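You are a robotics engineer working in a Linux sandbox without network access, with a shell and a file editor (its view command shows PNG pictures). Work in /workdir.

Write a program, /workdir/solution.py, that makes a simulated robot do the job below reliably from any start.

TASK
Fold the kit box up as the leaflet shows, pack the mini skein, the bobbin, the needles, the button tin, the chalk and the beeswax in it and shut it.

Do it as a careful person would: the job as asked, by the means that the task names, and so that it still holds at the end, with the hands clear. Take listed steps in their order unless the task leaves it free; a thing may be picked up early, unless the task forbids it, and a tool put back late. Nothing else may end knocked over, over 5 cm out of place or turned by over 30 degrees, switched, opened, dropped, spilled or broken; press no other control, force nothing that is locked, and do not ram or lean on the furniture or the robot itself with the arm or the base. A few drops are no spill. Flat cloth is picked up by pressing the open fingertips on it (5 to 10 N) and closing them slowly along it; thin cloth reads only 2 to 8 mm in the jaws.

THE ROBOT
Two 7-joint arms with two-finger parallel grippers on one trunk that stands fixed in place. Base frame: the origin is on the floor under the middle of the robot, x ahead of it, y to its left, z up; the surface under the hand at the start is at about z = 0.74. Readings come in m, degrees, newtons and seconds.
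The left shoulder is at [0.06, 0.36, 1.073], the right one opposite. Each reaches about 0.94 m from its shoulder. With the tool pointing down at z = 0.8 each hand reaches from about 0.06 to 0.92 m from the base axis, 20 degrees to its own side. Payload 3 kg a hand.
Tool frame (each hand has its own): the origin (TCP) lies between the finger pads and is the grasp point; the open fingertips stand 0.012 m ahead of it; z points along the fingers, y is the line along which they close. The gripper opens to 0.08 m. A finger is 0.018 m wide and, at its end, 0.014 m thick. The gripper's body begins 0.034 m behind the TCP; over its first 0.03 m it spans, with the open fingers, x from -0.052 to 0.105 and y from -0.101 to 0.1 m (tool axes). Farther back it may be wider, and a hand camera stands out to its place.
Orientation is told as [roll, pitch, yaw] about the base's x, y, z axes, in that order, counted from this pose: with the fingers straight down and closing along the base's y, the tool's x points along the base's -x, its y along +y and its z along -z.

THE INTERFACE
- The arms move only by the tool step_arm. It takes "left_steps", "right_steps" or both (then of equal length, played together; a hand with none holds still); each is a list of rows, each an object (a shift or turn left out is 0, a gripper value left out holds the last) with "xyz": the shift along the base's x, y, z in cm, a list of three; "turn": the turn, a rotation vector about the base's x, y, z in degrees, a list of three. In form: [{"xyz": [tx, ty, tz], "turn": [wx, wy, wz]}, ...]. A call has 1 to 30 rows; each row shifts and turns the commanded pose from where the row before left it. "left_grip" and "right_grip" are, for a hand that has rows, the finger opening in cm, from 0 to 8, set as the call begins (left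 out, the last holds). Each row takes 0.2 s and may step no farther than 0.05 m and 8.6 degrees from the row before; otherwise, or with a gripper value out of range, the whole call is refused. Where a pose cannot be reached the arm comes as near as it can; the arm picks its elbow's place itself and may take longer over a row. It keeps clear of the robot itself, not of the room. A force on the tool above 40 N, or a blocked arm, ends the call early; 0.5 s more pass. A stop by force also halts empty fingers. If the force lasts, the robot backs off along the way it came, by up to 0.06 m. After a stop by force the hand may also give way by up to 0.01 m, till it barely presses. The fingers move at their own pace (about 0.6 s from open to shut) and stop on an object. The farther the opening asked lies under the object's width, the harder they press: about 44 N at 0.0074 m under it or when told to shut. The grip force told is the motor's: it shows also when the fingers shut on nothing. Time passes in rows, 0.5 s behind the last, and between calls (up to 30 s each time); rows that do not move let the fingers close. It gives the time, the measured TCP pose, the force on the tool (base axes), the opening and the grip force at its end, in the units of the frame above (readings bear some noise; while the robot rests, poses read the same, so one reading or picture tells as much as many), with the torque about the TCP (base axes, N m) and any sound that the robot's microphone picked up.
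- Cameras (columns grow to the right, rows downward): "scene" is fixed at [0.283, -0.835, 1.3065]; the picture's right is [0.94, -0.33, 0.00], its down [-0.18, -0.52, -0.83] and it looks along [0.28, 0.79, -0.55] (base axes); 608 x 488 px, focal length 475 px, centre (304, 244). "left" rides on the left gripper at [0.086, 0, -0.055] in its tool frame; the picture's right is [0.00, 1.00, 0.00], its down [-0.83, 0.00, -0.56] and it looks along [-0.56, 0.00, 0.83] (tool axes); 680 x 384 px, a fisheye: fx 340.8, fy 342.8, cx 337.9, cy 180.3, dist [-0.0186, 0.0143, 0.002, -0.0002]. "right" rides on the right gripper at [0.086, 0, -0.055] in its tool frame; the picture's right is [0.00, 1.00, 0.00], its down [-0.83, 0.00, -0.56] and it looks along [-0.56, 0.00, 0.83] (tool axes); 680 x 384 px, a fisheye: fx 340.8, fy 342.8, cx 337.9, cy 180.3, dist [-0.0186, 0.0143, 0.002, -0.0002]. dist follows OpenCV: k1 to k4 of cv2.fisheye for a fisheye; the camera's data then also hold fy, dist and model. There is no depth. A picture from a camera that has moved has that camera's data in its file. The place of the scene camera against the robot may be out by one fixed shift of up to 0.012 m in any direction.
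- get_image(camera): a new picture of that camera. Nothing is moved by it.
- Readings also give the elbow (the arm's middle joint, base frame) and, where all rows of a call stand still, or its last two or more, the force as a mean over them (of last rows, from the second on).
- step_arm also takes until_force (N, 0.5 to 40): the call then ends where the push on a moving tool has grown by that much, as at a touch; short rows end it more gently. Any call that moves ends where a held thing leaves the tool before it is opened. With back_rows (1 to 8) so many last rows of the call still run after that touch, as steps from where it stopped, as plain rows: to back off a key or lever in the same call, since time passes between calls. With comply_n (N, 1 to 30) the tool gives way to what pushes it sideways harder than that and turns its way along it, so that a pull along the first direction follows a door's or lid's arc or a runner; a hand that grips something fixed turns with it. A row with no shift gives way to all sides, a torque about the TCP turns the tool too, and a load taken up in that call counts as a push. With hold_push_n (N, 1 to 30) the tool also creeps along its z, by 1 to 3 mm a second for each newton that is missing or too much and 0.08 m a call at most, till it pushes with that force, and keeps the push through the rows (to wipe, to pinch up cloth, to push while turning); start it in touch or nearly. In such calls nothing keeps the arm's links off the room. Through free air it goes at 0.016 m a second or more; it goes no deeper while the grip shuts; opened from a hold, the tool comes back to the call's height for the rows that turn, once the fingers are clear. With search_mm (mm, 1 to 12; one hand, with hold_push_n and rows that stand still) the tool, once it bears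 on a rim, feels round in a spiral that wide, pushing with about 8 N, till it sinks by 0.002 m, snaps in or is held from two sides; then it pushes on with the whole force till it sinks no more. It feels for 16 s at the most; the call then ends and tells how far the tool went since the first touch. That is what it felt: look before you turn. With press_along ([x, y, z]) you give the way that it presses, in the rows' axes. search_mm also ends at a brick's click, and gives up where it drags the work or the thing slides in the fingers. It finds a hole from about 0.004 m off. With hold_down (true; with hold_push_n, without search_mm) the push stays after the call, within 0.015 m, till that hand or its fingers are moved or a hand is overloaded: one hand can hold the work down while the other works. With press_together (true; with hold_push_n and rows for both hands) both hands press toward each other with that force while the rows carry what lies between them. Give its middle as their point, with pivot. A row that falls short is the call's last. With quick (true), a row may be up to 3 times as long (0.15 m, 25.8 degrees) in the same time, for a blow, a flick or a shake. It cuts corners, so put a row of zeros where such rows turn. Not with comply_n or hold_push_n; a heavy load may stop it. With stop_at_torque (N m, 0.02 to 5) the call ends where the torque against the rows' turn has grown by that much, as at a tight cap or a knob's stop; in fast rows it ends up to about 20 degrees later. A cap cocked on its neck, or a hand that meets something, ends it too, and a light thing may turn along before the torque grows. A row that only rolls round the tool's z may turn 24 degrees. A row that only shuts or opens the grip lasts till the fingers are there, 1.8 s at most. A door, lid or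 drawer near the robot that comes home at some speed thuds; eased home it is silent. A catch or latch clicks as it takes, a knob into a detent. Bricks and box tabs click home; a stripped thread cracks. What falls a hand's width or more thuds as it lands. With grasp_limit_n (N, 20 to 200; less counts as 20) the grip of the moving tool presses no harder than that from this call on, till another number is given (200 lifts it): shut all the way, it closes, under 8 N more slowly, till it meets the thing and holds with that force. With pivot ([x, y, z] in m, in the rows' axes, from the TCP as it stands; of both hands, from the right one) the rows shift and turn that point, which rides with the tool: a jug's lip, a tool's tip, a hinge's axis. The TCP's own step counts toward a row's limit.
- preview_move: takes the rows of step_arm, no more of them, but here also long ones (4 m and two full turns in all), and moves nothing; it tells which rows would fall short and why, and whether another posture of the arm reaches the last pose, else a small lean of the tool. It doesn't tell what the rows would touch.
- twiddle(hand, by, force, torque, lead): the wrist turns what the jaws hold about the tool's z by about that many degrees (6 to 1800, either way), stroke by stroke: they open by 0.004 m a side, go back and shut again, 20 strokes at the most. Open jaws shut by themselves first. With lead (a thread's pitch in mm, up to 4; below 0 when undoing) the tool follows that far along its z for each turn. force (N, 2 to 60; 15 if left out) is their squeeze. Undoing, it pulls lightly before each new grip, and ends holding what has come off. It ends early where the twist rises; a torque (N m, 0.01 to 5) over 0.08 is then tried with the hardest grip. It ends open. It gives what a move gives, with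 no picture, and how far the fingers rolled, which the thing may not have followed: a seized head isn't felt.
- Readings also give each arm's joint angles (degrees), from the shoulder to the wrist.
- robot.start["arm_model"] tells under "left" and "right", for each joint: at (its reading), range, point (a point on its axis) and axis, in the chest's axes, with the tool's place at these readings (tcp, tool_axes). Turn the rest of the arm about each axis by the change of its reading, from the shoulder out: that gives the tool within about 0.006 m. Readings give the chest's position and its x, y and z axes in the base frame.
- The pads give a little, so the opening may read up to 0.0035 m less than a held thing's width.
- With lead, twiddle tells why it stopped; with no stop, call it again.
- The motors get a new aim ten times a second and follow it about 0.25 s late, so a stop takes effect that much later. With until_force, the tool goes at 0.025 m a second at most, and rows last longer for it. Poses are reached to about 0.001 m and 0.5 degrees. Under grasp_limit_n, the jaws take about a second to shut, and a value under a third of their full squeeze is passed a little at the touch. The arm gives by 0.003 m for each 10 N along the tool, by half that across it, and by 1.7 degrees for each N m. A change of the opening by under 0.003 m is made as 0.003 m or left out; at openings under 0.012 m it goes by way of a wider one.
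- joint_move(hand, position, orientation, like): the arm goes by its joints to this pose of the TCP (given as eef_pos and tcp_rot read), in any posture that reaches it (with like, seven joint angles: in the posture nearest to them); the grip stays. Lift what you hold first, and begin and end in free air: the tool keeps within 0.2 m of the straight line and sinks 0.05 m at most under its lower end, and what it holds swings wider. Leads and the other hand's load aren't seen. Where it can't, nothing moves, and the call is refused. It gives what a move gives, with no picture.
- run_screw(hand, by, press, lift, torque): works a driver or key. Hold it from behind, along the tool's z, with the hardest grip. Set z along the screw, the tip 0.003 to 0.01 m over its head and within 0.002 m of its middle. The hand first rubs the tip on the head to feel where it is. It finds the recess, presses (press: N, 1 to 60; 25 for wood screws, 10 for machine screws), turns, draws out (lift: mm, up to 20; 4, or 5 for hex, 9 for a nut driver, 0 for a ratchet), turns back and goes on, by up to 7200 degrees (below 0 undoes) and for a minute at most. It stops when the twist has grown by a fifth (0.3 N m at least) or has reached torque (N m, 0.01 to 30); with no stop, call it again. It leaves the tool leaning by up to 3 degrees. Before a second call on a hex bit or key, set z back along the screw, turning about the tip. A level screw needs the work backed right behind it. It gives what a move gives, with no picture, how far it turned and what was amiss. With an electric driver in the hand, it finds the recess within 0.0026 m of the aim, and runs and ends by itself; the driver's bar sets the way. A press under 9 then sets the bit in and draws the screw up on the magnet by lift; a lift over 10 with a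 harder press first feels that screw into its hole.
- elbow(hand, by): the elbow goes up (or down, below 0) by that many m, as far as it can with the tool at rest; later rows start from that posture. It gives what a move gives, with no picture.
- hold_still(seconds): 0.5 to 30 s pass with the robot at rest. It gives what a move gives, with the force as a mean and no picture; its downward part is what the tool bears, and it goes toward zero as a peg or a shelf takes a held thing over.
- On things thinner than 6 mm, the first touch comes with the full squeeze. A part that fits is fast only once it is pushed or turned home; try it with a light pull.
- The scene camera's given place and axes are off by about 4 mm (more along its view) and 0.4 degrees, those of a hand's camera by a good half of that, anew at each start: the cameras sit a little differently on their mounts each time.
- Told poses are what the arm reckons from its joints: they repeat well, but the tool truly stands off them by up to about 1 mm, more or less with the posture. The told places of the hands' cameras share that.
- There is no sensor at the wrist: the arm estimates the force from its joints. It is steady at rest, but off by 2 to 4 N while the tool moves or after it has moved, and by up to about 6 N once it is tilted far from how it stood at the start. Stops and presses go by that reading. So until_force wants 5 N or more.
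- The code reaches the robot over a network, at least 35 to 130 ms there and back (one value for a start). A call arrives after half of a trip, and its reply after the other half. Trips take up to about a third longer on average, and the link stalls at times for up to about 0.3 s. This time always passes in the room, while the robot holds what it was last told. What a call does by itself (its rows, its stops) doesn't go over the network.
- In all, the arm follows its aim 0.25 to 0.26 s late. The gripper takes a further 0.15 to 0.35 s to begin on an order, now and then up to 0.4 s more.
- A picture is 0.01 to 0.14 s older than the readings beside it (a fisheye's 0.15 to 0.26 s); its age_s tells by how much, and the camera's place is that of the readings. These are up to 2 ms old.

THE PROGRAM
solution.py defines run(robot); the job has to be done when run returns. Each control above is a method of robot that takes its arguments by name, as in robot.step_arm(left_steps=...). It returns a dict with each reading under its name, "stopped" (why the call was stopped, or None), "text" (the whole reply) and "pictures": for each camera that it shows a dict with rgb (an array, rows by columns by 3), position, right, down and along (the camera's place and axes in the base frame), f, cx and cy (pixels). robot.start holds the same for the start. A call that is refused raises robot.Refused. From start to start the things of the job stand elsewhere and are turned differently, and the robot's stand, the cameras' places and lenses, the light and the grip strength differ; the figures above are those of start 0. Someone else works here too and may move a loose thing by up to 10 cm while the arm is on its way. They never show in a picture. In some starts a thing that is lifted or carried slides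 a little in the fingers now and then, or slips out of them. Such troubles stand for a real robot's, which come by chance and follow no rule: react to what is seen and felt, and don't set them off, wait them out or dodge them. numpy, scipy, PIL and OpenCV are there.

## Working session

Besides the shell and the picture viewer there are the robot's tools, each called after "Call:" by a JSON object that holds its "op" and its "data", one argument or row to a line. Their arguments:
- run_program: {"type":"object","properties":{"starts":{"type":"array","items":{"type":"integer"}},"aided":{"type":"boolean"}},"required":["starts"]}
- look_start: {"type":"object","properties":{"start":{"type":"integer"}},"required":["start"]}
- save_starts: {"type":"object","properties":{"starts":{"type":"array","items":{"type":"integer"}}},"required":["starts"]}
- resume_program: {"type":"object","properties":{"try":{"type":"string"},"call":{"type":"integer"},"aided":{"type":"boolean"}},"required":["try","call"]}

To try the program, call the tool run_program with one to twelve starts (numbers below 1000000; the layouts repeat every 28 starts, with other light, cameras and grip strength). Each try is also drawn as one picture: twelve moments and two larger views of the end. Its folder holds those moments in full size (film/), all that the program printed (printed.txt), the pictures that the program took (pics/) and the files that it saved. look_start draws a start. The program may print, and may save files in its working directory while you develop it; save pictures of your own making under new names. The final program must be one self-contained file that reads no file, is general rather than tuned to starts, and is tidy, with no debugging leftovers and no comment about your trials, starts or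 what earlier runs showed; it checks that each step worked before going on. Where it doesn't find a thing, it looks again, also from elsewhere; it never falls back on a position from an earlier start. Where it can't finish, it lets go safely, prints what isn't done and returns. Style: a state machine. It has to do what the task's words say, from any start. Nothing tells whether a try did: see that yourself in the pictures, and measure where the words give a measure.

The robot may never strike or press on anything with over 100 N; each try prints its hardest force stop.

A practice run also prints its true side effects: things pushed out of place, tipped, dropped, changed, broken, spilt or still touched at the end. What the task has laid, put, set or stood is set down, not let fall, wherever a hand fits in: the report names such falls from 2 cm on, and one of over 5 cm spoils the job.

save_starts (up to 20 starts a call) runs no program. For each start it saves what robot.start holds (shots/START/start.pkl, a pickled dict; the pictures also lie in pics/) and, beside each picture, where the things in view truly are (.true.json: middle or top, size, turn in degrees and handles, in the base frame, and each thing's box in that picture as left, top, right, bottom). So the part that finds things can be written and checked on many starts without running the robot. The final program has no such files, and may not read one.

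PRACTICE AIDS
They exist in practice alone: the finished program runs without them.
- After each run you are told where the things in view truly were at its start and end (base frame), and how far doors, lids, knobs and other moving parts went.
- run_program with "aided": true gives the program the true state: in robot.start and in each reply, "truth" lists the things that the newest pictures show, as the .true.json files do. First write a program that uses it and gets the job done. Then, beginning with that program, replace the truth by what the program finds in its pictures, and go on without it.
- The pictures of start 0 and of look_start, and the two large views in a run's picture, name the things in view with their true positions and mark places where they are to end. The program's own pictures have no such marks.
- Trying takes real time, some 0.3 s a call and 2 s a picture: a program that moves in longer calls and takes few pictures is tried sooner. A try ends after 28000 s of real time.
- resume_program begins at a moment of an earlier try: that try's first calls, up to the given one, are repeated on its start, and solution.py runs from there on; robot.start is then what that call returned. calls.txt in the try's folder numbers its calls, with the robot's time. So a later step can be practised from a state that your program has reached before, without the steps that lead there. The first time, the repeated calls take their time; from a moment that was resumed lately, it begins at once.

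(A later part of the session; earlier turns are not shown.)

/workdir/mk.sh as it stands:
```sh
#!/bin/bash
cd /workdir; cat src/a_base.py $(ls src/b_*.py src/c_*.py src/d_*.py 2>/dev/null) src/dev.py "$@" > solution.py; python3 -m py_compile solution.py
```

```bash
cd /workdir && cat src/d_job.py src/dev.py
```

```text
# ----------------------------------------------------------------------------------- looking

SUPPORT = 0.7        # the share of the box's border that has to be where it is expected
IN_SHAPE, HALF_HIDDEN = 0.003, 0.009   # misfits of a thing in full view and of one in the box
LOOKOUTS = (0.32, 0.5, 0.4)


class Eyes:
    """Keeps track of the box, the things and the table with the two hand cameras."""

    def __init__(self, arms):
        self.arms = arms
        self.mounts = dict.fromkeys(HANDS, np.zeros(6))
        self.table_colours = dict.fromkeys(HANDS)
        self.box = Box(Frame(), {})
        self.things = {}
        self.table = None
        self.lookouts = 0

    def develop(self, hand, shot):
        picture = Picture(hand, shot, self.mounts[hand], self.table_colours[hand])
        self.table_colours[hand] = picture.table
        return picture

    def picture(self, hand):
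        return self.develop(hand, self.arms.call("get_image", camera=hand)["pictures"][hand])

    def overlook(self, hands=HANDS):
        """Pictures of the table from high up, each time from another place."""
        x = LOOKOUTS[self.lookouts % len(LOOKOUTS)]
        self.lookouts += 1
        for hand in hands:
            pose = at(x, {LEFT: 0.3, RIGHT: -0.15}[hand], TABLE_Z + 0.33, tool())
            fly(self.arms, hand, self.arms.frame.pose_from_base(pose))
        self.arms.move({hand: [self.arms.aimed(hand)] * 2 for hand in hands}, dict.fromkeys(hands, 0.08))
        return [self.picture(hand) for hand in hands]

    def in_tray(self, thing):
        return np.all(np.abs(self.box.frame.from_base([*thing.place, 0])[:2]) < HALF_U)

    def note_things(self, pictures):
        """Takes each thing's nearest sighting on the table."""
        edge = self.table.edge if self.table else 0.2
        sightings = [thing for picture in pictures for thing in spot_things(picture)
                     if thing.misfit < IN_SHAPE and thing.distance < 0.8
                     and thing.place[0] > edge and -0.6 < thing.place[1] < 0.65]
        found = {thing.name: thing for thing in sorted(sightings, key=lambda thing: -thing.distance)}
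        self.things.update(found)
        return found

    def search_things(self):
        pictures = self.overlook([LEFT])
        go_home(self.arms, [LEFT])
        return self.note_things(pictures + [self.picture(LEFT)])

    def survey(self):
        """Finds the flat blank, the cameras' true places on the hands, the things and the table."""
        pictures = self.overlook() + [self.develop(hand, self.arms.robot.start["pictures"][hand]) for hand in HANDS]
        self.box = search_table(self.box, pictures)
        self.arms.frame = self.box.frame
        go_home(self.arms)
        pictures += [self.picture(hand) for hand in HANDS]
        mounts = dict(self.mounts)
        self.box, support = fit_box(self.box, pictures, [], mounts)
        if support < SUPPORT:
            raise Setback("the flat box is not in sight")
        self.mounts = mounts
        self.note_things(pictures)
        self.table = Table(pictures, self.box, self.things.values())
        self.arms.turning_y = self.table.end - 0.15

    def refit(self, box, pictures, doubtful):
        for name in doubtful:
            box = search_angle(box, name, pictures)
        return fit_box(box, pictures, [name for name, angle in box.angles.items() if angle or name in doubtful])

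    def track_box(self, pictures, doubtful=()):
        """Updates the box from these pictures; tells whether it is about where it was."""
        box, support = self.refit(self.box, pictures, doubtful)
        if support < SUPPORT:
            box, support = self.refit(search_table(self.box, pictures), pictures, doubtful)
        if support < SUPPORT:
            box, support = self.refit(box, pictures, list(PANELS)[1:])
        if support < SUPPORT:
            raise Setback("the box is not in sight")
        stayed = box.frame.is_near(self.box.frame, 0.03, 6)
        self.box, self.arms.frame = box, box.frame
        return stayed

    def find_box(self, *doubtful):
        """Looks at the box from both ends and measures the creases in doubt."""
        self.box = Box(self.arms.frame, self.box.angles)
        for _ in range(3):
            go_home(self.arms)
            try:
                if self.track_box([self.picture(hand) for hand in HANDS], doubtful):
                    return self.box.angles
            except Setback:
                self.track_box(self.overlook(), doubtful)
        raise Setback("the box does not keep its place")

    def expect(self, angles):
        self.box = self.box.folded(angles)


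# ----------------------------------------------------------------------------------- the job

UPRIGHT = 84
LEAST_ROOM = 0.004
ROLLED = {"front wall": 90, "wall top": 82, "inner wall": 98}
SPRUNG = {"back wall": 50, "lid": 40, "flap": 45}
SHUT = {"back wall": 88, "lid": 92, "flap": 88}


class Job:
    """A state machine. A state looks whether its step is done and then names the next state;
    else it does some of that step and stays. A setback also keeps it in its state."""

    def __init__(self, robot):
        self.arms = Arms(robot)
        self.eyes = Eyes(self.arms)
        self.packed = set()
        self.latched = False
        self.states = {  # what is left to do in each, and how often it may be entered
            self.survey: ("find the box and the things", 4),
            self.place_blank: ("lay the flat box where the hands can work on it", 14),
            self.fold_sides: ("fold the side walls up", 8),
            self.fold_front_ears: ("fold the front ears in", 5),
            self.fold_front: ("fold the front wall and lock its tabs", 6),
            self.fold_back_ears: ("fold the back ears in", 5),
            self.fold_lid: ("fold the back wall and the lid's flap", 5),
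            self.fold_wings: ("fold the lid's wings", 8),
            self.pack: ("pack the things", 24),
            self.shut: ("shut the lid", 8),
        }

    def run(self, state):
        entries = dict.fromkeys(self.states, 0)
        while state and entries[state] < self.states[state][1]:
            entries[state] += 1
            try:
                state = state()
            except Setback as setback:
                print(f"Setback while trying to {self.states[state][0]}: {setback}")
                self.recover()
        if state:
            order = list(self.states)
            print("Not done:", "; ".join(self.states[each][0] for each in order[order.index(state):]))
        else:
            print("The box is folded, packed and shut.")

    def recover(self):
        for _ in range(3):
            try:
                return back_off(self.arms)
            except Setback as setback:
                print(f"Setback while backing off: {setback}")

    def place_for(self, room):
        loose = [thing for thing in self.eyes.things.values() if thing.name not in self.packed]
        return work_place(self.eyes.table, loose, room)

    def survey(self):
        if not self.eyes.table:
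            self.eyes.survey()
        else:
            self.eyes.search_things()
        return self.place_blank if len(self.eyes.things) == len(KINDS) or self.eyes.lookouts > 2 else self.survey

    def place_blank(self):
        self.eyes.find_box()
        goal = self.place_for(SIDES_ROOM)
        if self.arms.frame.is_near(goal, 0.01, 3):
            return self.fold_sides
        drag_blank(self.arms, goal)
        return self.place_blank

    def fold_sides(self):
        names = {side: panel_name(side, "wall") for side in (NEAR, FAR)}
        angles = self.eyes.find_box(*names.values())
        if angles[names[NEAR]] < 15 and not self.arms.frame.is_near(self.place_for(SIDES_ROOM), 0.025, 6):
            return self.place_blank
        for side, name in names.items():
            if angles[name] < UPRIGHT:
                SideFold(self.arms, side, HALF_U, WALL, 0, angles[names[-side]] < 45).run(angles[name], 147, 15)
                self.eyes.expect({name: 87})
                return self.fold_sides
        return self.fold_front_ears

    def ears_out(self, end):
        names = {side: panel_name(side, "ear", end) for side in (FAR, NEAR)}
        angles = self.eyes.find_box(*names.values())
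        return [side for side, name in names.items() if angles[name] < 60]

    def fold_front_ears(self):
        sides = self.ears_out(FRONT)
        for side in sides:
            fold_ear(self.arms, side, FRONT)
            self.eyes.expect({panel_name(side, "ear", FRONT): 92})
            slide_tray(self.arms, self.place_for(EAR_ROOM), HANDS)
            leave_wall(self.arms, RIGHT)
        return self.fold_front_ears if sides else self.fold_front

    def fold_front(self):
        angles = self.eyes.find_box(*ROLLED)
        if self.latched and angles["front wall"] > 80 and angles["inner wall"] > 80:
            return self.fold_back_ears
        self.latched = False
        take_wall(self.arms, RIGHT, FAR, BACK)
        slide_tray(self.arms, self.place_for(FRONT_ROOM), [RIGHT])
        self.arms.travel(LEFT, before_front(), 0)
        self.arms.set_grip(LEFT, 2 * HALF_OPEN, rows=1)
        if angles["front wall"] < 30:
            raise_front(self.arms)
            self.eyes.expect({"front wall": 44})
        if angles["wall top"] + angles["inner wall"] < 35:
            bend_wall_top(self.arms)
        else:
            right_rolled_front(self.arms)
        self.eyes.expect({"front wall": 50, "wall top": 45, "inner wall": 40})
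        roll_front(self.arms)
        latch_front(self.arms)
        self.latched = True
        self.eyes.expect(ROLLED)
        leave_wall(self.arms, RIGHT)
        slide_tray(self.arms, self.place_for(BACK_ROOM), [LEFT])
        leave_front(self.arms)
        return self.fold_front

    def fold_back_ears(self):
        sides = self.ears_out(BACK)
        for side in sides:
            fold_ear(self.arms, side, BACK)
            self.eyes.expect({panel_name(side, "ear", BACK): 92})
            slide_tray(self.arms, self.place_for(BACK_ROOM), HANDS)
            leave_wall(self.arms, LEFT)
        return self.fold_back_ears if sides else self.fold_lid

    def fold_lid(self):
        if self.eyes.find_box("back wall", "flap")["flap"] > 30:
            return self.fold_wings
        take_wall(self.arms, LEFT, FAR, FRONT)
        slide_tray(self.arms, self.place_for(BACK_ROOM), [LEFT])
        raise_lid(self.arms)
        self.eyes.expect({"back wall": 1, "flap": 48})
        return self.fold_lid

    def fold_wings(self):
        names = {side: panel_name(side, "wing") for side in (NEAR, FAR)}
        angles = self.eyes.find_box(*names.values())
        for side, name in names.items():
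            if angles[name] < 89:
                SideFold(self.arms, side, LID_U, WING, WING_V, angles[names[-side]] < 45).run(angles[name], 162, 6)
                self.eyes.expect({name: 95})
                return self.fold_wings
        take_front(self.arms)
        slide_tray(self.arms, self.place_for(PACKING_ROOM), [LEFT])
        leave_front(self.arms)
        self.eyes.find_box()
        return self.pack

    def pack(self):
        waiting = [name for name in KINDS if name not in self.packed]
        if waiting and waiting[0] in self.eyes.things:
            self.fetch(waiting[0])
            return self.pack
        self.take_stock()
        return self.shut if len(self.packed) == len(KINDS) else self.pack

    def plan(self, thing):
        others = [other for other in self.eyes.things.values() if other.name != thing.name]
        return plan_grasp(self.arms, thing, others, self.eyes.table)

    def free_yaw(self, thing):
        """The yaw that turns the hand's camera away from the room's wall or else the leaflet."""
        return 90 if thing.place[1] > self.arms.turning_y else 0

    def hover_over(self, name):
        """Takes the left hand over a thing until a close look finds it under the open jaws."""
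        for _ in range(4):
            known = self.eyes.things.pop(name)
            grasp = self.plan(known)
            fly_over(self.arms, grasp.place, grasp.yaw if grasp.hand_room > LEAST_ROOM else self.free_yaw(known))
            thing = self.eyes.note_things([self.eyes.picture(LEFT)]).get(name)
            if not thing or np.linalg.norm(thing.place - known.place) < 0.02:
                return thing
        raise Setback(f"the {name} does not keep its place")

    def fetch(self, name):
        arms, eyes = self.arms, self.eyes
        fell_in = eyes.in_tray(eyes.things[name])
        thing = self.hover_over(name)
        if not thing and not fell_in:
            raise Setback(f"the {name} is not where it was")
        grasp = thing and self.plan(thing)
        if not thing or eyes.in_tray(thing) and grasp.finger_room < 0:
            self.packed.add(name)
        elif grasp.hand_room < LEAST_ROOM:
            yaw = self.free_yaw(thing)
            pull_in(arms, thing, yaw, eyes.table.end + WALL_GAP - thing.place[1] - 0.045 if yaw else 1)
            eyes.things[name] = thing._replace(place=thing.place - PULL * heading(yaw))
        else:
            self.put_in(thing, grasp)

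    def put_in(self, thing, grasp):
        arms, eyes, kind = self.arms, self.eyes, KINDS[thing.name]
        pick(arms, grasp, kind.width)
        try:
            carry(arms, grasp, kind.slot[0])
            eyes.track_box([eyes.picture(RIGHT)])
            put(arms, kind.slot)
            self.packed.add(thing.name)
        except Setback:
            if holds_thing(arms):
                put_back(arms)
            raise
        finally:
            eyes.things[thing.name] = thing._replace(place=arms.tcp(LEFT)[0][:2], yaw=arms.frame.yaw + PUT_YAW)

    def take_stock(self):
        """Looks into the box, and over the table unless every thing shows where it was put."""
        arms, eyes = self.arms, self.eyes
        eyes.find_box()
        arms.move({RIGHT: [at(0, -0.1, 0.2, across(RIGHT))] * 3})
        seen = {thing.name for hand in HANDS for thing in spot_things(eyes.picture(hand))
                if thing.misfit < HALF_HIDDEN and eyes.in_tray(thing)}
        go_home(arms, [RIGHT])
        if len(seen & self.packed) < len(KINDS):
            outside = {name for name, thing in eyes.search_things().items() if not eyes.in_tray(thing)}
            self.packed = (self.packed | seen) - outside

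    def shut(self):
        angles = self.eyes.find_box(*SHUT)
        slope = angles["back wall"] + angles["lid"]
        if slope > 170 and angles["flap"] > 70:
            return None
        if slope < 15:
            stand_lid(self.arms)
            self.eyes.expect({"back wall": 28})
            return self.shut
        if angles["lid"] < 15 or slope < 40:
            sweep_lid_over(self.arms, slope)
        else:
            shove_lid_over(self.arms, np.clip(angles["lid"] - 5, 25, 52))
        self.eyes.expect(SPRUNG)
        tuck_flap(self.arms)
        self.eyes.expect(SHUT)
        press_lid_home(self.arms)
        return self.shut


def run(robot):
    job = Job(robot)
    job.run(job.survey)


# ---- dev harness ----
np.set_printoptions(precision=4, suppress=True, linewidth=200)
AB={'left side':'LS','right side':'RS','left front ear':'LFE','right front ear':'RFE','left back ear':'LBE','right back ear':'RBE','front wall':'FW','wall top':'WT','inner wall':'IW','back wall':'BW','lid':'LID','left lid wing':'LW','right lid wing':'RW','lid flap':'FL'}
import sys, builtins
_LOG=open('log.txt','a')
LOUD=False
def dprint(*a):
    builtins.print(*a,file=_LOG,flush=True)
    if LOUD: builtins.print(*a)
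_MODEL={'left': {'at': [-13.8, -38.74, 2.68, 157.16, 1.88, 61.6, -12.63], 'range': [[-164.0, 164.0], [-99.0, 99.0], [-164.0, 164.0], [6.0, 174.0], [-164.0, 164.0], [-33.0, 179.0], [-209.0, 119.0]], 'point': [[0.06, 0.36, 0.0], [0.06, 0.36, 0.0], [-0.1321, 0.3128, 0.2465], [-0.0687, 0.3244, 0.298], [0.2997, 0.4041, 0.1877], [0.2997, 0.4041, 0.1877], [0.3855, 0.4233, 0.0807]], 'axis': [[0.0, 0.0, -1.0], [-0.2386, 0.9711, 0.0], [0.6078, 0.1493, -0.7799], [-0.2029, 0.9788, 0.0293], [-0.8581, -0.1921, 0.4762], [-0.2183, 0.9759, 0.0004], [0.0006, -0.0003, 1.0]], 'slides': [False, False, False, False, False, False, False], 'tcp': [0.3855, 0.4234, -0.0193], 'tool_axes': [[-1.0, 0.0004, 0.0006], [0.0004, 1.0, 0.0003], [-0.0006, 0.0003, -1.0]]}, 'right': {'at': [35.13, 10.5, 4.61, 106.44, -0.93, 63.12, 40.11], 'range': [[-164.0, 164.0], [-99.0, 99.0], [-164.0, 164.0], [6.0, 174.0], [-164.0, 164.0], [-33.0, 179.0], [-209.0, 119.0]], 'point': [[0.06, -0.36, 0.0], [0.06, -0.36, 0.0], [0.1071, -0.3269, 0.3107], [0.1694, -0.2749, 0.2957], [0.4608, -0.0314, 0.1956], [0.4608, -0.0314, 0.1956], [0.5281, 0.0253, 0.0885]], 'axis': [[0.0, 0.0, 1.0], [-0.5755, 0.8178, 0.0], [0.149, 0.1048, 0.9833], [-0.6382, 0.7697, 0.0146], [0.6823, 0.5743, -0.4524], [-0.6439, 0.7651, 0.0001], [-0.0004, -0.0001, -1.0]], 'slides': [False, False, False, False, False, False, False], 'tcp': [0.5281, 0.0252, -0.0115], 'tool_axes': [[-1.0, 0.0004, 0.0004], [0.0004, 1.0, -0.0001], [-0.0004, -0.0001, -1.0]]}}
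class DevArms(Arms):
    def __init__(s,robot):
        robot.start.setdefault('arm_model',_MODEL); s.T={}; s.n=0; s.A={}; s.quiet=False; s.shown={}; super().__init__(robot); s.upd(robot.start)
    def upd(s,r):
        for t in r.get('truth',[]) or []:
            s.T[t['name']]=t
            k=t['name'][8:]
            if k in AB: s.A[AB[k]]=t['now']
    def call(s,name,**a):
        s.n+=1; r=super().call(name,**a); s.upd(r); return r
    def true_frame(s):
        b=s.T['kit box']; return Frame(b['centre'][0],b['centre'][1],b['yaw']%360-180)
    def state(s,all=False):
        if 'kit box' not in s.T: return ''
        b=s.T['kit box']; c=s.frame.from_base(b['centre'])*1000
        ch={k:round(v) for k,v in s.A.items() if all or round(v)!=s.shown.get(k,0)}; s.shown.update(ch)
        return f" | {c[0]:.0f},{c[1]:.0f} y{b['yaw']%360-180-s.frame.yaw:.0f}"+(f" t{b['tilt']}" if b['tilt'] else '')+' '+' '.join(f'{k}={v}' for k,v in ch.items())
    def log(s,hs=HANDS,tag=''):
        fr=sys._getframe(2)
        while fr.f_code.co_name in('set_grip','move','wait','creep'): fr=fr.f_back
        m=f"#{s.n} {tag or fr.f_code.co_name[:10]}"
        f=lambda a,d=0:','.join(f'{x:.{d}f}' for x in a)
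        for h in hs:
            m+=f" {h[0].upper()} {f(s.pose(h)[0]*1000)} F{f(s.force(h))}"+(f" w{s.opening(h)*1000:.1f}g{s.reply[h+'_gripper_force']:.0f}" if 0.0003<s.opening(h)<0.079 else '')
            m+=f" s{s.swivel(h):.0f}"
            if h==LEFT and s.reply['left_elbow'][1]>0.385: m+=f" EL{s.reply['left_elbow'][1]:.2f}"
        if s.reply['stopped']: m+=' STOP '+str(s.reply['stopped'])[:80]
        for l in s.reply['text'].split('\n'):
            if not l.startswith(('t:','left_','right_','chest','stopped in','stops so far')) and 'joints allow' not in l and l.strip(): m+=' ['+l[:200]+']'
        dprint(f"{s.reply['t']:.0f}s "+m+s.state())
    def move(s,paths,*a,tag='',**k):
        try: super().move(paths,*a,**k)
        finally: s.log(paths,tag)
    def travel(s,h,*a):
        try: super().travel(h,*a)
        finally: s.log([h],'travel')
    def wait(s,t):
        super().wait(t); s.log()
    def pic(s,c):
        r=s.call('get_image',camera=c); dprint('   pic',c,s.state(True)); return r['pictures'][c]
LONG={'RS':'near wall','LS':'far wall','RFE':'near front ear','LFE':'far front ear','RBE':'near back ear','LBE':'far back ear','FW':'front wall','WT':'wall top','IW':'inner wall','BW':'back wall','LID':'lid','RW':'near wing','LW':'far wing','FL':'flap'}
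import time, pickle
class DevEyes(Eyes):
    def report(s,tag):
        a=s.arms; m=f'   == {tag} #{a.n} ({s.box.frame.x:.3f},{s.box.frame.y:.3f},{s.box.frame.yaw:.1f}) q={s.q:.2f}'
        if 'kit box' in a.T:
            t=a.true_frame(); m+=f' err {(s.box.frame.x-t.x)*1e3:.1f},{(s.box.frame.y-t.y)*1e3:.1f},{s.box.frame.yaw-t.yaw:.1f}'
        m+=' '+' '.join(f'{k}={s.box.angles[n]:.0f}'+(f'/{a.A[k]:.0f}' if k in a.A else '') for k,n in LONG.items() if s.box.angles[n] or abs(a.A.get(k,0))>1)
        dprint(m)
    q=0
    def refit(s,*x):
        b,s.q=super().refit(*x); return b,s.q
    def track_box(s,*x):
        t=time.process_time()
        try: return super().track_box(*x)
        finally: s.report(f'track {time.process_time()-t:.1f}s')
    def survey(s):
        super().survey(); s.report('survey'); dprint('   table',s.table.edge,s.table.end,len(s.table.obstacles),{h:(m*1e3).round(1) for h,m in s.mounts.items()})
    def note_things(s,p):
        f=super().note_things(p); T=s.arms.T
        dprint('   things',' '.join(f"{n[:4]}"+(f"({(t.place[0]-T[n]['centre'][0])*1e3:.0f},{(t.place[1]-T[n]['centre'][1])*1e3:.0f})" if n in T else f"{t.place.round(3)}")+f"m{t.misfit*1e3:.1f}" for n,t in f.items()))
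        return f
_Arms,_Eyes=Arms,Eyes
Arms,Eyes=DevArms,DevEyes
def print(*a):
    builtins.print(*a); dprint('***',*a)
def save(j,tag):
    e=j.eyes; pickle.dump(dict(mounts=e.mounts,tc=e.table_colours,frame=(j.arms.frame.x,j.arms.frame.y,j.arms.frame.yaw),angles=e.box.angles,things={n:tuple(t) for n,t in e.things.items()},table=e.table and e.table.__dict__,packed=j.packed,latched=j.latched),open(f'state_{j.arms.n:03d}_{tag}.pkl','wb'))
def load(j,d):
    e=j.eyes; e.mounts=d['mounts']; e.table_colours=d['tc']; j.arms.frame=Frame(*d['frame']); e.box=Box(j.arms.frame,d['angles']); e.things={n:Thing(*t) for n,t in d['things'].items()}
    e.table=Table.__new__(Table); e.table.__dict__=d['table']; j.packed=d['packed']; j.latched=d['latched']; j.arms.turning_y=e.table.end-0.15
STATES=['survey','place_blank','fold_sides','fold_front_ears','fold_front','fold_back_ears','fold_lid','fold_wings','pack','shut']
class Stop(Exception): pass
STOP=None; RESUME=None; MAXSET=6
def wrap(name):
    f=getattr(Job,name)
    def g(j):
        dprint(f'=== {name} #{j.arms.n}'); save(j,name)
        if name==STOP or j.setbacks>=MAXSET: raise Stop
        try: return f(j)
        except Setback: j.setbacks+=1; raise
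    setattr(Job,name,g)
for _n in STATES: wrap(_n)
Job.setbacks=0
def run(robot):
    j=Job(robot)
    try:
        if RESUME:
            import base64,zlib
            load(j,pickle.loads(zlib.decompress(base64.b64decode(RESUME[1])))); j.arms.n=RESUME[2]; j.run(getattr(j,RESUME[0]))
        else: j.run(j.survey)
    except Stop: print('stopped')
    print('END',j.arms.state(True))
```

```bash
cd /workdir && cat lg.sh && printf 'MAXSET=6\n' > e.py && ./mk.sh e.py && python3 v/fake.py 8 19 21 | uniq | head -20
```

```text
#!/bin/bash
# short digest of a run's log
f=$(ls -d /workdir/runs/$1*)/log.txt
grep -E '\*\*\*|STOP|\[h' $f | cut -c1-170
grep -E '^===' $f | awk '{print $2}' | uniq -c | awk '{printf "%s:%s ",$2,$1}'; echo
echo "minq $(grep -o 'q=[0-9.]*' $f | grep -v 'q=0.00' | sort | head -3 | tr '\n' ' ') maxF $(grep -oE ' F-?[0-9]+,-?[0-9]+,-?[0-9]+' $f | tr -d F | awk -F, '{print int(sqrt($1*$1+$2*$2+$3*$3))}' | sort -n | tail -3 | tr '\n' ' ') latch calls $(grep -c latch_fron $f)"
  lean [ 7. -2.] w 0.034641016151377546 z 0.0065
The box is folded, packed and shut.
=== layout 8 t=667
The box is folded, packed and shut.
=== layout 19 t=675
The box is folded, packed and shut.
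=== layout 21 t=673
```

Call:
{"op": "run_program", "data": {
  "starts": [120,131,133],
  "aided": true
}}

```text
start 120: the program ran to its end; ended at 722 s after 372 calls; force stops 0; side effects: none; picture: runs/105_start120/film.png
truly, at the start (base frame, m): kit box middle [0.411, -0.091, 0.741], turned -179.0 degrees; mini skein middle [0.574, 0.408, 0.75], turned -160.0 degrees; kit box inside top [0.411, -0.093, 0.743], turned -179.0 degrees; bobbin middle [0.512, 0.262, 0.75], turned -14.0 degrees; needles middle [0.619, 0.303, 0.748], turned 75.0 degrees; button tin middle [0.337, 0.179, 0.749], turned 20.0 degrees; chalk middle [0.436, 0.33, 0.748], turned 162.0 degrees; beeswax middle [0.334, 0.309, 0.748], turned 65.0 degrees; kit box leaflet middle [0.717, -0.129, 0.873], turned -90.0 degrees; kit box left front ear middle [0.537, 0.043, 0.741], turned to -0.0 degrees (shut 90.0, open 0.0); kit box left side middle [0.539, -0.089, 0.741], turned to 0.0 degrees (shut 90.0, open 0.0); kit box left back ear middle [0.541, -0.222, 0.741], turned to 0.0 degrees (shut 90.0, open 0.0); kit box inner wall middle [0.408, 0.101, 0.741], turned to 0.0 degrees (shut 90.0, open 0.0); kit box front wall middle [0.409, 0.042, 0.741], turned to -0.0 degrees (shut 90.0, open 0.0); kit box wall top middle [0.409, 0.072, 0.741], turned to -0.0 degrees (shut 90.0, open 0.0); kit box back wall middle [0.413, -0.225, 0.741], turned to -0.0 degrees (shut 90.0, open 0.0)
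truly, at the end (base frame, m): kit box wall top middle [0.413, -0.005, 0.795], turned to 81.8 degrees (shut 90.0, open 0.0); kit box front wall middle [0.413, -0.001, 0.768], turned to 89.5 degrees (shut 90.0, open 0.0); kit box inner wall middle [0.413, -0.009, 0.769], turned to 97.4 degrees (shut 90.0, open 0.0); kit box lid middle [0.414, -0.115, 0.791], turned to 94.1 degrees (shut 90.0, open 0.0); kit box left side middle [0.515, -0.107, 0.768], turned to 89.7 degrees (shut 90.0, open 0.0); kit box right lid wing middle [0.319, -0.113, 0.77], turned to 96.3 degrees (shut 90.0, open 0.0); kit box right side middle [0.312, -0.109, 0.768], turned to 89.7 degrees (shut 90.0, open 0.0); kit box back wall middle [0.415, -0.216, 0.768], turned to 87.8 degrees (shut 90.0, open 0.0); kit box leaflet middle [0.717, -0.129, 0.873], turned -90.0 degrees
truly, parts that move: kit box left front ear turns from 90 (shut) to 0 (open) degrees: -0 at the start, -27.6 to 157.8 on the way, 89.6 at the end; kit box left side turns from 90 (shut) to 0 (open) degrees: 0 at the start, 0 to 147.4 on the way, 89.7 at the end; kit box left back ear turns from 90 (shut) to 0 (open) degrees: 0 at the start, -27.9 to 158.1 on the way, 89.5 at the end; kit box inner wall turns from 90 (shut) to 0 (open) degrees: 0 at the start, 0 to 109.5 on the way, 97.4 at the end; kit box front wall turns from 90 (shut) to 0 (open) degrees: -0 at the start, -0 to 90.8 on the way, 89.5 at the end; kit box wall top turns from 90 (shut) to 0 (open) degrees: -0 at the start, -0 to 98.1 on the way, 81.8 at the end; kit box back wall turns from 90 (shut) to 0 (open) degrees: -0 at the start, -0.7 to 90.5 on the way, 87.8 at the end; kit box right side turns from 90 (shut) to 0 (open) degrees: 0 at the start, 0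 to 147.8 on the way, 89.7 at the end
The box is folded, packed and shut.
END  | -0,0 y0 LFE=90 LS=90 LBE=90 IW=97 FW=90 WT=82 BW=88 RS=90 RBE=90 RFE=90 RW=96 LID=94 FL=86 LW=96

start 131: the program ran to its end; ended at 762 s after 406 calls; force stops 0; side effects: none; picture: runs/105_start131/film.png
truly, at the start (base frame, m): kit box middle [0.595, -0.059, 0.741], turned -160.0 degrees; mini skein middle [0.781, 0.396, 0.75], turned 177.0 degrees; kit box inside top [0.596, -0.06, 0.743], turned -160.0 degrees; bobbin middle [0.627, 0.273, 0.75], turned -10.0 degrees; needles middle [0.594, 0.364, 0.748], turned -174.0 degrees; button tin middle [0.565, 0.217, 0.749], turned 0.0 degrees; chalk middle [0.714, 0.273, 0.748], turned 66.0 degrees; beeswax middle [0.635, 0.462, 0.748], turned 19.0 degrees; kit box right side middle [0.474, -0.102, 0.741], turned to 0.0 degrees (shut 90.0, open 0.0); kit box right front ear middle [0.43, 0.023, 0.741], turned to -0.0 degrees (shut 90.0, open 0.0); kit box front wall middle [0.551, 0.067, 0.741], turned to -0.0 degrees (shut 90.0, open 0.0); kit box wall top middle [0.541, 0.095, 0.741], turned to -0.0 degrees (shut 90.0, open 0.0); kit box inner wall middle [0.531, 0.123, 0.741], turned to 0.0 degrees (shut 90.0, open 0.0); kit box right back ear middle [0.519, -0.226, 0.741], turned to 0.0 degrees (shut 90.0, open 0.0); kit box back wall middle [0.64, -0.184, 0.741], turned to -0.0 degrees (shut 90.0, open 0.0); kit box left side middle [0.716, -0.016, 0.741], turned to 0.0 degrees (shut 90.0, open 0.0)
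truly, at the end (base frame, m): kit box middle [0.571, -0.12, 0.741], turned 180.0 degrees; kit box wall top middle [0.572, -0.017, 0.795], turned to 80.9 degrees (shut 90.0, open 0.0); kit box front wall middle [0.572, -0.013, 0.768], turned to 89.5 degrees (shut 90.0, open 0.0); kit box inner wall middle [0.572, -0.021, 0.77], turned to 98.2 degrees (shut 90.0, open 0.0); kit box lid middle [0.571, -0.127, 0.792], turned to 93.7 degrees (shut 90.0, open 0.0); kit box right lid wing middle [0.476, -0.124, 0.771], turned to 95.9 degrees (shut 90.0, open 0.0); kit box right side middle [0.469, -0.12, 0.768], turned to 89.7 degrees (shut 90.0, open 0.0); kit box left side middle [0.673, -0.121, 0.768], turned to 89.7 degrees (shut 90.0, open 0.0); kit box back wall middle [0.57, -0.228, 0.768], turned to 87.7 degrees (shut 90.0, open 0.0); kit box leaflet middle [0.904, 0.026, 0.873], turned -90.0 degrees
truly, parts that move: kit box right side turns from 90 (shut) to 0 (open) degrees: 0 at the start, 0 to 147.2 on the way, 89.7 at the end; kit box right front ear turns from 90 (shut) to 0 (open) degrees: -0 at the start, -26.5 to 161.4 on the way, 89.6 at the end; kit box front wall turns from 90 (shut) to 0 (open) degrees: -0 at the start, -0 to 90.8 on the way, 89.5 at the end; kit box wall top turns from 90 (shut) to 0 (open) degrees: -0 at the start, -0 to 97.8 on the way, 80.9 at the end; kit box inner wall turns from 90 (shut) to 0 (open) degrees: 0 at the start, 0 to 109.4 on the way, 98.2 at the end; kit box right back ear turns from 90 (shut) to 0 (open) degrees: 0 at the start, -26.9 to 158.8 on the way, 89.5 at the end; kit box back wall turns from 90 (shut) to 0 (open) degrees: -0 at the start, -0.2 to 90.5 on the way, 87.7 at the end; kit box left side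 turns from 90 (shut) to 0 (open) degrees: 0 at the start, 0 to 147.8 on the way, 89.7 at the end
Setback while trying to fold the lid's wings: the right hand fell short
Setback while trying to pack the things: stopped in row 7 (left hand): the held thing left the tool; the commanded pose is now the measured one
The box is folded, packed and shut.
END  | 1,1 y0 RS=90 RFE=90 FW=90 WT=81 IW=98 RBE=90 BW=88 LS=90 LFE=90 FL=86 LID=94 RW=96 LW=98 LBE=90

start 133: the program ran to its end; ended at 777 s after 402 calls; force stops 1, the hardest at 40 N; side effects: none; picture: runs/105_start133/film.png
truly, at the start (base frame, m): kit box middle [0.527, -0.071, 0.741], turned 149.0 degrees; mini skein middle [0.645, 0.201, 0.75], turned -42.0 degrees; kit box inside top [0.526, -0.073, 0.743], turned 149.0 degrees; bobbin middle [0.55, 0.224, 0.75], turned -114.0 degrees; needles middle [0.623, 0.387, 0.748], turned -151.0 degrees; button tin middle [0.38, 0.26, 0.749], turned -7.0 degrees; chalk middle [0.448, 0.303, 0.748], turned -175.0 degrees; beeswax middle [0.475, 0.233, 0.748], turned -13.0 degrees; kit box front wall middle [0.596, 0.043, 0.741], turned to -0.0 degrees (shut 90.0, open 0.0); kit box wall top middle [0.611, 0.068, 0.741], turned to -0.0 degrees (shut 90.0, open 0.0); kit box right side middle [0.417, -0.005, 0.741], turned to 0.0 degrees (shut 90.0, open 0.0); kit box right front ear middle [0.486, 0.108, 0.741], turned to -0.0 degrees (shut 90.0, open 0.0); kit box inner wall middle [0.626, 0.093, 0.741], turned to 0.0 degrees (shut 90.0, open 0.0); kit box left side middle [0.636, -0.138, 0.741], turned to 0.0 degrees (shut 90.0, open 0.0); kit box left front ear middle [0.705, -0.024, 0.741], turned to -0.0 degrees (shut 90.0, open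 0.0); kit box back wall middle [0.458, -0.185, 0.741], turned to -0.0 degrees (shut 90.0, open 0.0)
truly, at the end (base frame, m): kit box wall top middle [0.499, -0.009, 0.795], turned to 82.3 degrees (shut 90.0, open 0.0); kit box front wall middle [0.499, -0.005, 0.768], turned to 89.5 degrees (shut 90.0, open 0.0); kit box inner wall middle [0.499, -0.012, 0.769], turned to 96.9 degrees (shut 90.0, open 0.0); kit box lid flap middle [0.499, -0.017, 0.768], turned to 86.4 degrees (shut 90.0, open 0.0); kit box lid middle [0.499, -0.119, 0.792], turned to 93.4 degrees (shut 90.0, open 0.0); kit box right lid wing middle [0.404, -0.115, 0.771], turned to 95.5 degrees (shut 90.0, open 0.0); kit box right side middle [0.397, -0.112, 0.768], turned to 89.7 degrees (shut 90.0, open 0.0); kit box left side middle [0.6, -0.113, 0.768], turned to 89.8 degrees (shut 90.0, open 0.0); kit box back wall middle [0.498, -0.22, 0.768], turned to 87.7 degrees (shut 90.0, open 0.0); cot spindle middle [0.52, -0.768, 0.806], turned 180.0 degrees; kit box leaflet middle [0.876, -0.016, 0.873], turned -99.0 degrees; drilled block middle [0.495, -0.835, 0.752], turned -90.0 degrees; headboard middle [0.645, -0.837, 0.802], turned -90.0 degrees
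truly, parts that move: kit box front wall turns from 90 (shut) to 0 (open) degrees: -0 at the start, -0 to 90.8 on the way, 89.5 at the end; kit box wall top turns from 90 (shut) to 0 (open) degrees: -0 at the start, -0 to 98.1 on the way, 82.3 at the end; kit box right side turns from 90 (shut) to 0 (open) degrees: 0 at the start, -0.1 to 147.3 on the way, 89.7 at the end; kit box right front ear turns from 90 (shut) to 0 (open) degrees: -0 at the start, -26.7 to 158.7 on the way, 89.6 at the end; kit box inner wall turns from 90 (shut) to 0 (open) degrees: 0 at the start, 0 to 108.4 on the way, 96.9 at the end; kit box left side turns from 90 (shut) to 0 (open) degrees: 0 at the start, 0 to 146.8 on the way, 89.8 at the end; kit box left front ear turns from 90 (shut) to 0 (open) degrees: -0 at the start, -25.8 to 161 on the way, 89.6 at the end; kit box back wall turns from 90 (shut) to 0 (open) degrees: -0 at the start, -0.3 to 90.5 on the way, 87.7 at the end
Setback while trying to lay the flat box where the hands can work on it: stopped in row 30 (right hand): the force on the tool passed its limit at 40 N (the readings are from after the stop); the commanded pose is now the measured one
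The box is folded, packed and shut.
END  | 0,1 y0 FW=90 WT=82 RS=90 RFE=90 IW=97 LS=90 LFE=90 BW=88 RBE=90 RW=96 LID=93 FL=86 LBE=90 LW=95
```

```bash
cd /workdir; for s in 120 131 133; do echo "--- $s"; ./lg.sh 105_start$s; done; grep -n -B8 -A12 'fell short' runs/105_start131/log.txt | cut -c1-220; grep -n -B10 -A25 'held thing left' runs/105_start131/log.txt | cut -c1-220 | head -80
```

```text
--- 120
255s #129 latch_fron L 55,103,11 F-7,7,25 w9.3g20 s-11 [heard: click, click] | -0,-0 y0 IW=100 WT=80 BW=-1
*** The box is folded, packed and shut.
*** END  | -0,0 y0 LFE=90 LS=90 LBE=90 IW=97 FW=90 WT=82 BW=88 RS=90 RBE=90 RFE=90 RW=96 LID=94 FL=86 LW=96
survey:1 place_blank:2 fold_sides:3 fold_front_ears:2 fold_front:2 fold_back_ears:2 fold_lid:2 fold_wings:3 pack:7 shut:3 
minq q=0.87 q=0.92 q=0.92  maxF 25 26 27  latch calls 3
--- 131
268s #138 latch_fron L 56,103,11 F-8,6,22 w9.2g17 s-10 [heard: click, click] | -0,0 y0 WT=80 IW=100
*** Setback while trying to fold the lid's wings: the right hand fell short
619s #336 carry L 38,197,35 F-2,2,-1 w33.7g0 s3 STOP stopped in row 7 (left hand): the held thing left the tool; the commanded pose i | 1,2 y-0 
*** Setback while trying to pack the things: stopped in row 7 (left hand): the held thing left the tool; the commanded pose is now the measured one
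646s #355 set_down L 38,10,14 F-2,1,0 w39.2g18 s2 STOP stopped in row 4 (left hand): the force on the tool changed by as much as was as | 1,2 y-0 
*** The box is folded, packed and shut.
*** END  | 1,1 y0 RS=90 RFE=90 FW=90 WT=81 IW=98 RBE=90 BW=88 LS=90 LFE=90 FL=86 LID=94 RW=96 LW=98 LBE=90
survey:1 place_blank:3 fold_sides:3 fold_front_ears:2 fold_front:2 fold_back_ears:2 fold_lid:2 fold_wings:4 pack:8 shut:3 
minq q=0.88 q=0.92 q=0.95  maxF 25 25 26  latch calls 3
--- 133
26s #16 drag_blank L -25,33,5 F1,-1,1 s8 R 74,-251,5 F0,-3,4 s4 STOP stopped in row 30 (right hand): the force on the tool passed its limit at 40 N ( | 5,-16 y12 
*** Setback while trying to lay the flat box where the hands can work on it: stopped in row 30 (right hand): the force on the tool passed its limit at 40 N (the readings 
302s #158 latch_fron L 56,103,12 F-7,6,25 w9.0g30 s-10 [heard: click, click] | 1,-1 y0 IW=100
*** The box is folded, packed and shut.
*** END  | 0,1 y0 FW=90 WT=82 RS=90 RFE=90 IW=97 LS=90 LFE=90 BW=88 RBE=90 RW=96 LID=93 FL=86 LBE=90 LW=95
survey:1 place_blank:4 fold_sides:3 fold_front_ears:2 fold_front:2 fold_back_ears:2 fold_lid:2 fold_wings:3 pack:7 shut:3 
minq q=0.86 q=0.91 q=0.92  maxF 26 26 29  latch calls 4
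222-   == track 0.3s #227 (0.566,0.030,-0.3) q=0.99 err -0.6,-1.0,-0.3 RS=91/90 LS=90/90 RFE=92/90 LFE=91/90 RBE=91/91 LBE=92/90 FW=86/90 WT=81/80 IW=98/99 BW=1/0 LID=0/1 RW=98/96 LW=-0/1 FL=47/47
223-434s #228 travel R 140,-461,160 F0,1,-1 s-51 | 1,1 y0 
224-437s #229 close_in L -141,-61,160 F-1,0,0 s1 R 140,-460,160 F0,0,0 s-51 | 1,1 y0 
225-440s #230 close_in R 110,-260,7 F-2,1,2 s-62 L -116,-260,5 F0,1,-1 s-4 | 1,1 y0 
226-441s #231 close_in R 110,-260,5 F-3,1,5 s-62 L -115,-260,2 F1,-0,-0 s-4 | 1,1 y0 
227-443s #232 close_in R 103,-261,4 F6,-1,6 s-61 L -107,-260,2 F-1,-0,-1 s-3 | 1,2 y-1 
228-445s #233 squeeze R 99,-263,4 F26,-1,4 s-61 L -109,-262,1 F-23,1,6 s-3 | -0,0 y-1 LID=0 RW=98 LW=2
229-451s #234 lift_edge R 91,-261,22 F16,-0,5 s-4 [right hand out of reach, approached as far as the arm can: row 18 (row 18: the arm would meet the other arm; short by 0.003 m and 0.0 degrees)] | -0,0 y0 RW=99 LW=40
230:*** Setback while trying to fold the lid's wings: the right hand fell short
231-453s #235 back_off L -148,-262,139 F0,-1,-2 s-2 R 125,-259,135 F1,2,-2 s-1 | 3,-3 y-1 BW=3 LID=4 RW=96 LW=20
232-455s #236 back_off L -141,-61,161 F-1,-1,-1 s1 R 133,-459,155 F-0,1,-0 s8 | 3,-3 y-1 
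233-458s #237 travel L 0,201,200 F-0,-0,-1 s-0 | 3,-3 y-1 
234-459s #238 travel R -1,-339,200 F1,0,0 s0 | 3,-3 y-1 
235-460s #239 go_home L 0,200,200 F-1,2,0 s-0 R 0,-340,200 F1,1,0 s0 | 3,-3 y-1 
236-=== fold_wings #239
237-461s #240 go_home L 0,200,200 F-1,2,0 s-0 R 0,-340,200 F1,1,1 s0 | 3,-3 y-1 
238-   == track 0.3s #242 (0.569,0.026,-1.2) q=0.99 err -0.2,-1.0,-0.2 RS=91/90 LS=90/90 RFE=92/90 LFE=91/90 RBE=91/91 LBE=92/90 FW=86/90 WT=82/80 IW=98/99 BW=6/3 LID=0/4 RW=97/96 LW=16/20 FL=49/47
239-465s #243 travel R 140,-460,160 F0,1,0 s-51 | 0,1 y0 
240-467s #244 close_in L -140,-60,159 F-1,-0,-0 s2 R 140,-460,160 F0,-0,0 s-51 | 0,1 y0 
241-470s #245 close_in R 158,-260,6 F0,-1,1 s-46 L -115,-259,5 F-1,1,-1 s-1 | 0,1 y0 
242-471s #246 close_in R 158,-260,6 F0,-0,1 s-46 L -115,-260,2 F0,-0,1 s-1 | 0,1 y0 
326-603s #327 set_down L -38,21,13 F-1,0,1 w44.8g19 s2 | 1,2 y-0 
327-605s #328 let_go L -39,21,100 F-1,-0,0 w57.0g0 s1 | 1,2 y-0 
328-=== pack #328
329-608s #329 travel L 145,382,100 F-1,-0,-0 w57.0g0 s0 | 1,2 y-0 
330-610s #330 fly_over L 146,383,100 F-1,-0,-0 s0 | 1,2 y-0 
331-   things chal(0,-1)m0.8
332-611s #332 fly_over L 147,383,100 F1,1,0 s0 | 1,2 y-0 
333-613s #333 pick L 147,383,30 F-1,-0,0 w57.7g0 s0 | 1,2 y-0 
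334-614s #334 pick L 146,383,7 F0,-1,1 w57.7g0 s0 | 1,2 y-0 
335-617s #335 pick L 146,383,6 F0,-1,1 w39.2g19 s0 | 1,2 y-0 
336:619s #336 carry L 38,197,35 F-2,2,-1 w33.7g0 s3 STOP stopped in row 7 (left hand): the held thing left the tool; the commanded pose i | 1,2 y-0 
337:*** Setback while trying to pack the things: stopped in row 7 (left hand): the held thing left the tool; the commanded pose is now the measured one
338-621s #337 back_off L 37,197,140 F-1,-0,-1 s3 R -1,-338,251 F-2,-1,-1 s-0 | 1,2 y-0 
339-623s #338 travel L -0,200,200 F-1,-0,-1 s0 | 1,2 y-0 
340-624s #339 travel R 0,-340,200 F-1,1,1 s0 | 1,2 y-0 
341-625s #340 go_home L 0,200,200 F-0,-0,-0 s0 R -0,-340,200 F-1,1,1 s0 | 1,2 y-0 
342-=== pack #340
343-627s #341 travel L 39,196,101 F-2,-1,-0 s0 | 1,2 y-0 
344-628s #342 fly_over L 38,196,100 F-2,-0,-1 s0 | 1,2 y-0 
345-   things mini(1,-5)m1.9 butt(2,-10)m2.8 chal(0,-1)m0.7
346-630s #344 travel L 46,210,100 F-1,0,-0 s0 | 1,2 y-0 
347-631s #345 fly_over L 46,210,100 F-1,1,-1 s0 | 1,2 y-0 
348-632s #346 pick L 46,210,30 F-1,-1,0 w57.7g0 s0 | 1,2 y-0 
349-634s #347 pick L 45,210,11 F-2,-1,-2 w57.7g0 s0 | 1,2 y-0 
350-636s #348 pick L 45,210,11 F-2,-1,-2 w39.2g18 s0 | 1,2 y-0 
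351-638s #349 carry L 38,196,35 F0,-1,1 w39.2g18 s1 | 1,2 y-0 
352-640s #350 travel L 38,196,35 F-1,-0,1 w39.2g18 s-0 | 1,2 y-0 
353-641s #351 carry L 38,167,75 F-1,-0,-1 w39.2g19 s-0 | 1,2 y-0 
354-   == track 0.2s #352 (0.569,-0.112,0.1) q=1.00 err -0.8,-2.0,0.1 RS=91/90 LS=89/90 RFE=92/90 LFE=91/90 RBE=90/91 LBE=91/90 FW=85/90 WT=81/80 IW=98/99 BW=3/1 LID=0/2 RW=97/96 LW=99/98 FL=49/47
355-642s #353 put L 38,10,74 F-1,1,1 w39.2g18 s1 | 1,2 y-0 
356-644s #354 put L 38,10,36 F-0,-1,-2 w39.2g18 s1 | 1,2 y-0 
357-646s #355 set_down L 38,10,14 F-2,1,0 w39.2g18 s2 STOP stopped in row 4 (left hand): the force on the tool changed by as much as was as | 1,2 y-0 
358-649s #356 let_go L 38,11,100 F-2,-0,-0 w51.1g0 s2 | 1,2 y-0 
359-=== pack #356
360-652s #357 travel L 68,537,100 F-2,0,-0 w51.1g0 s0 | 1,2 y-0 
361-654s #358 fly_over L 68,572,100 F-1,-1,0 s-0 EL0.39 | 1,2 y-0 
362-   things bees(-0,-0)m0.6
```

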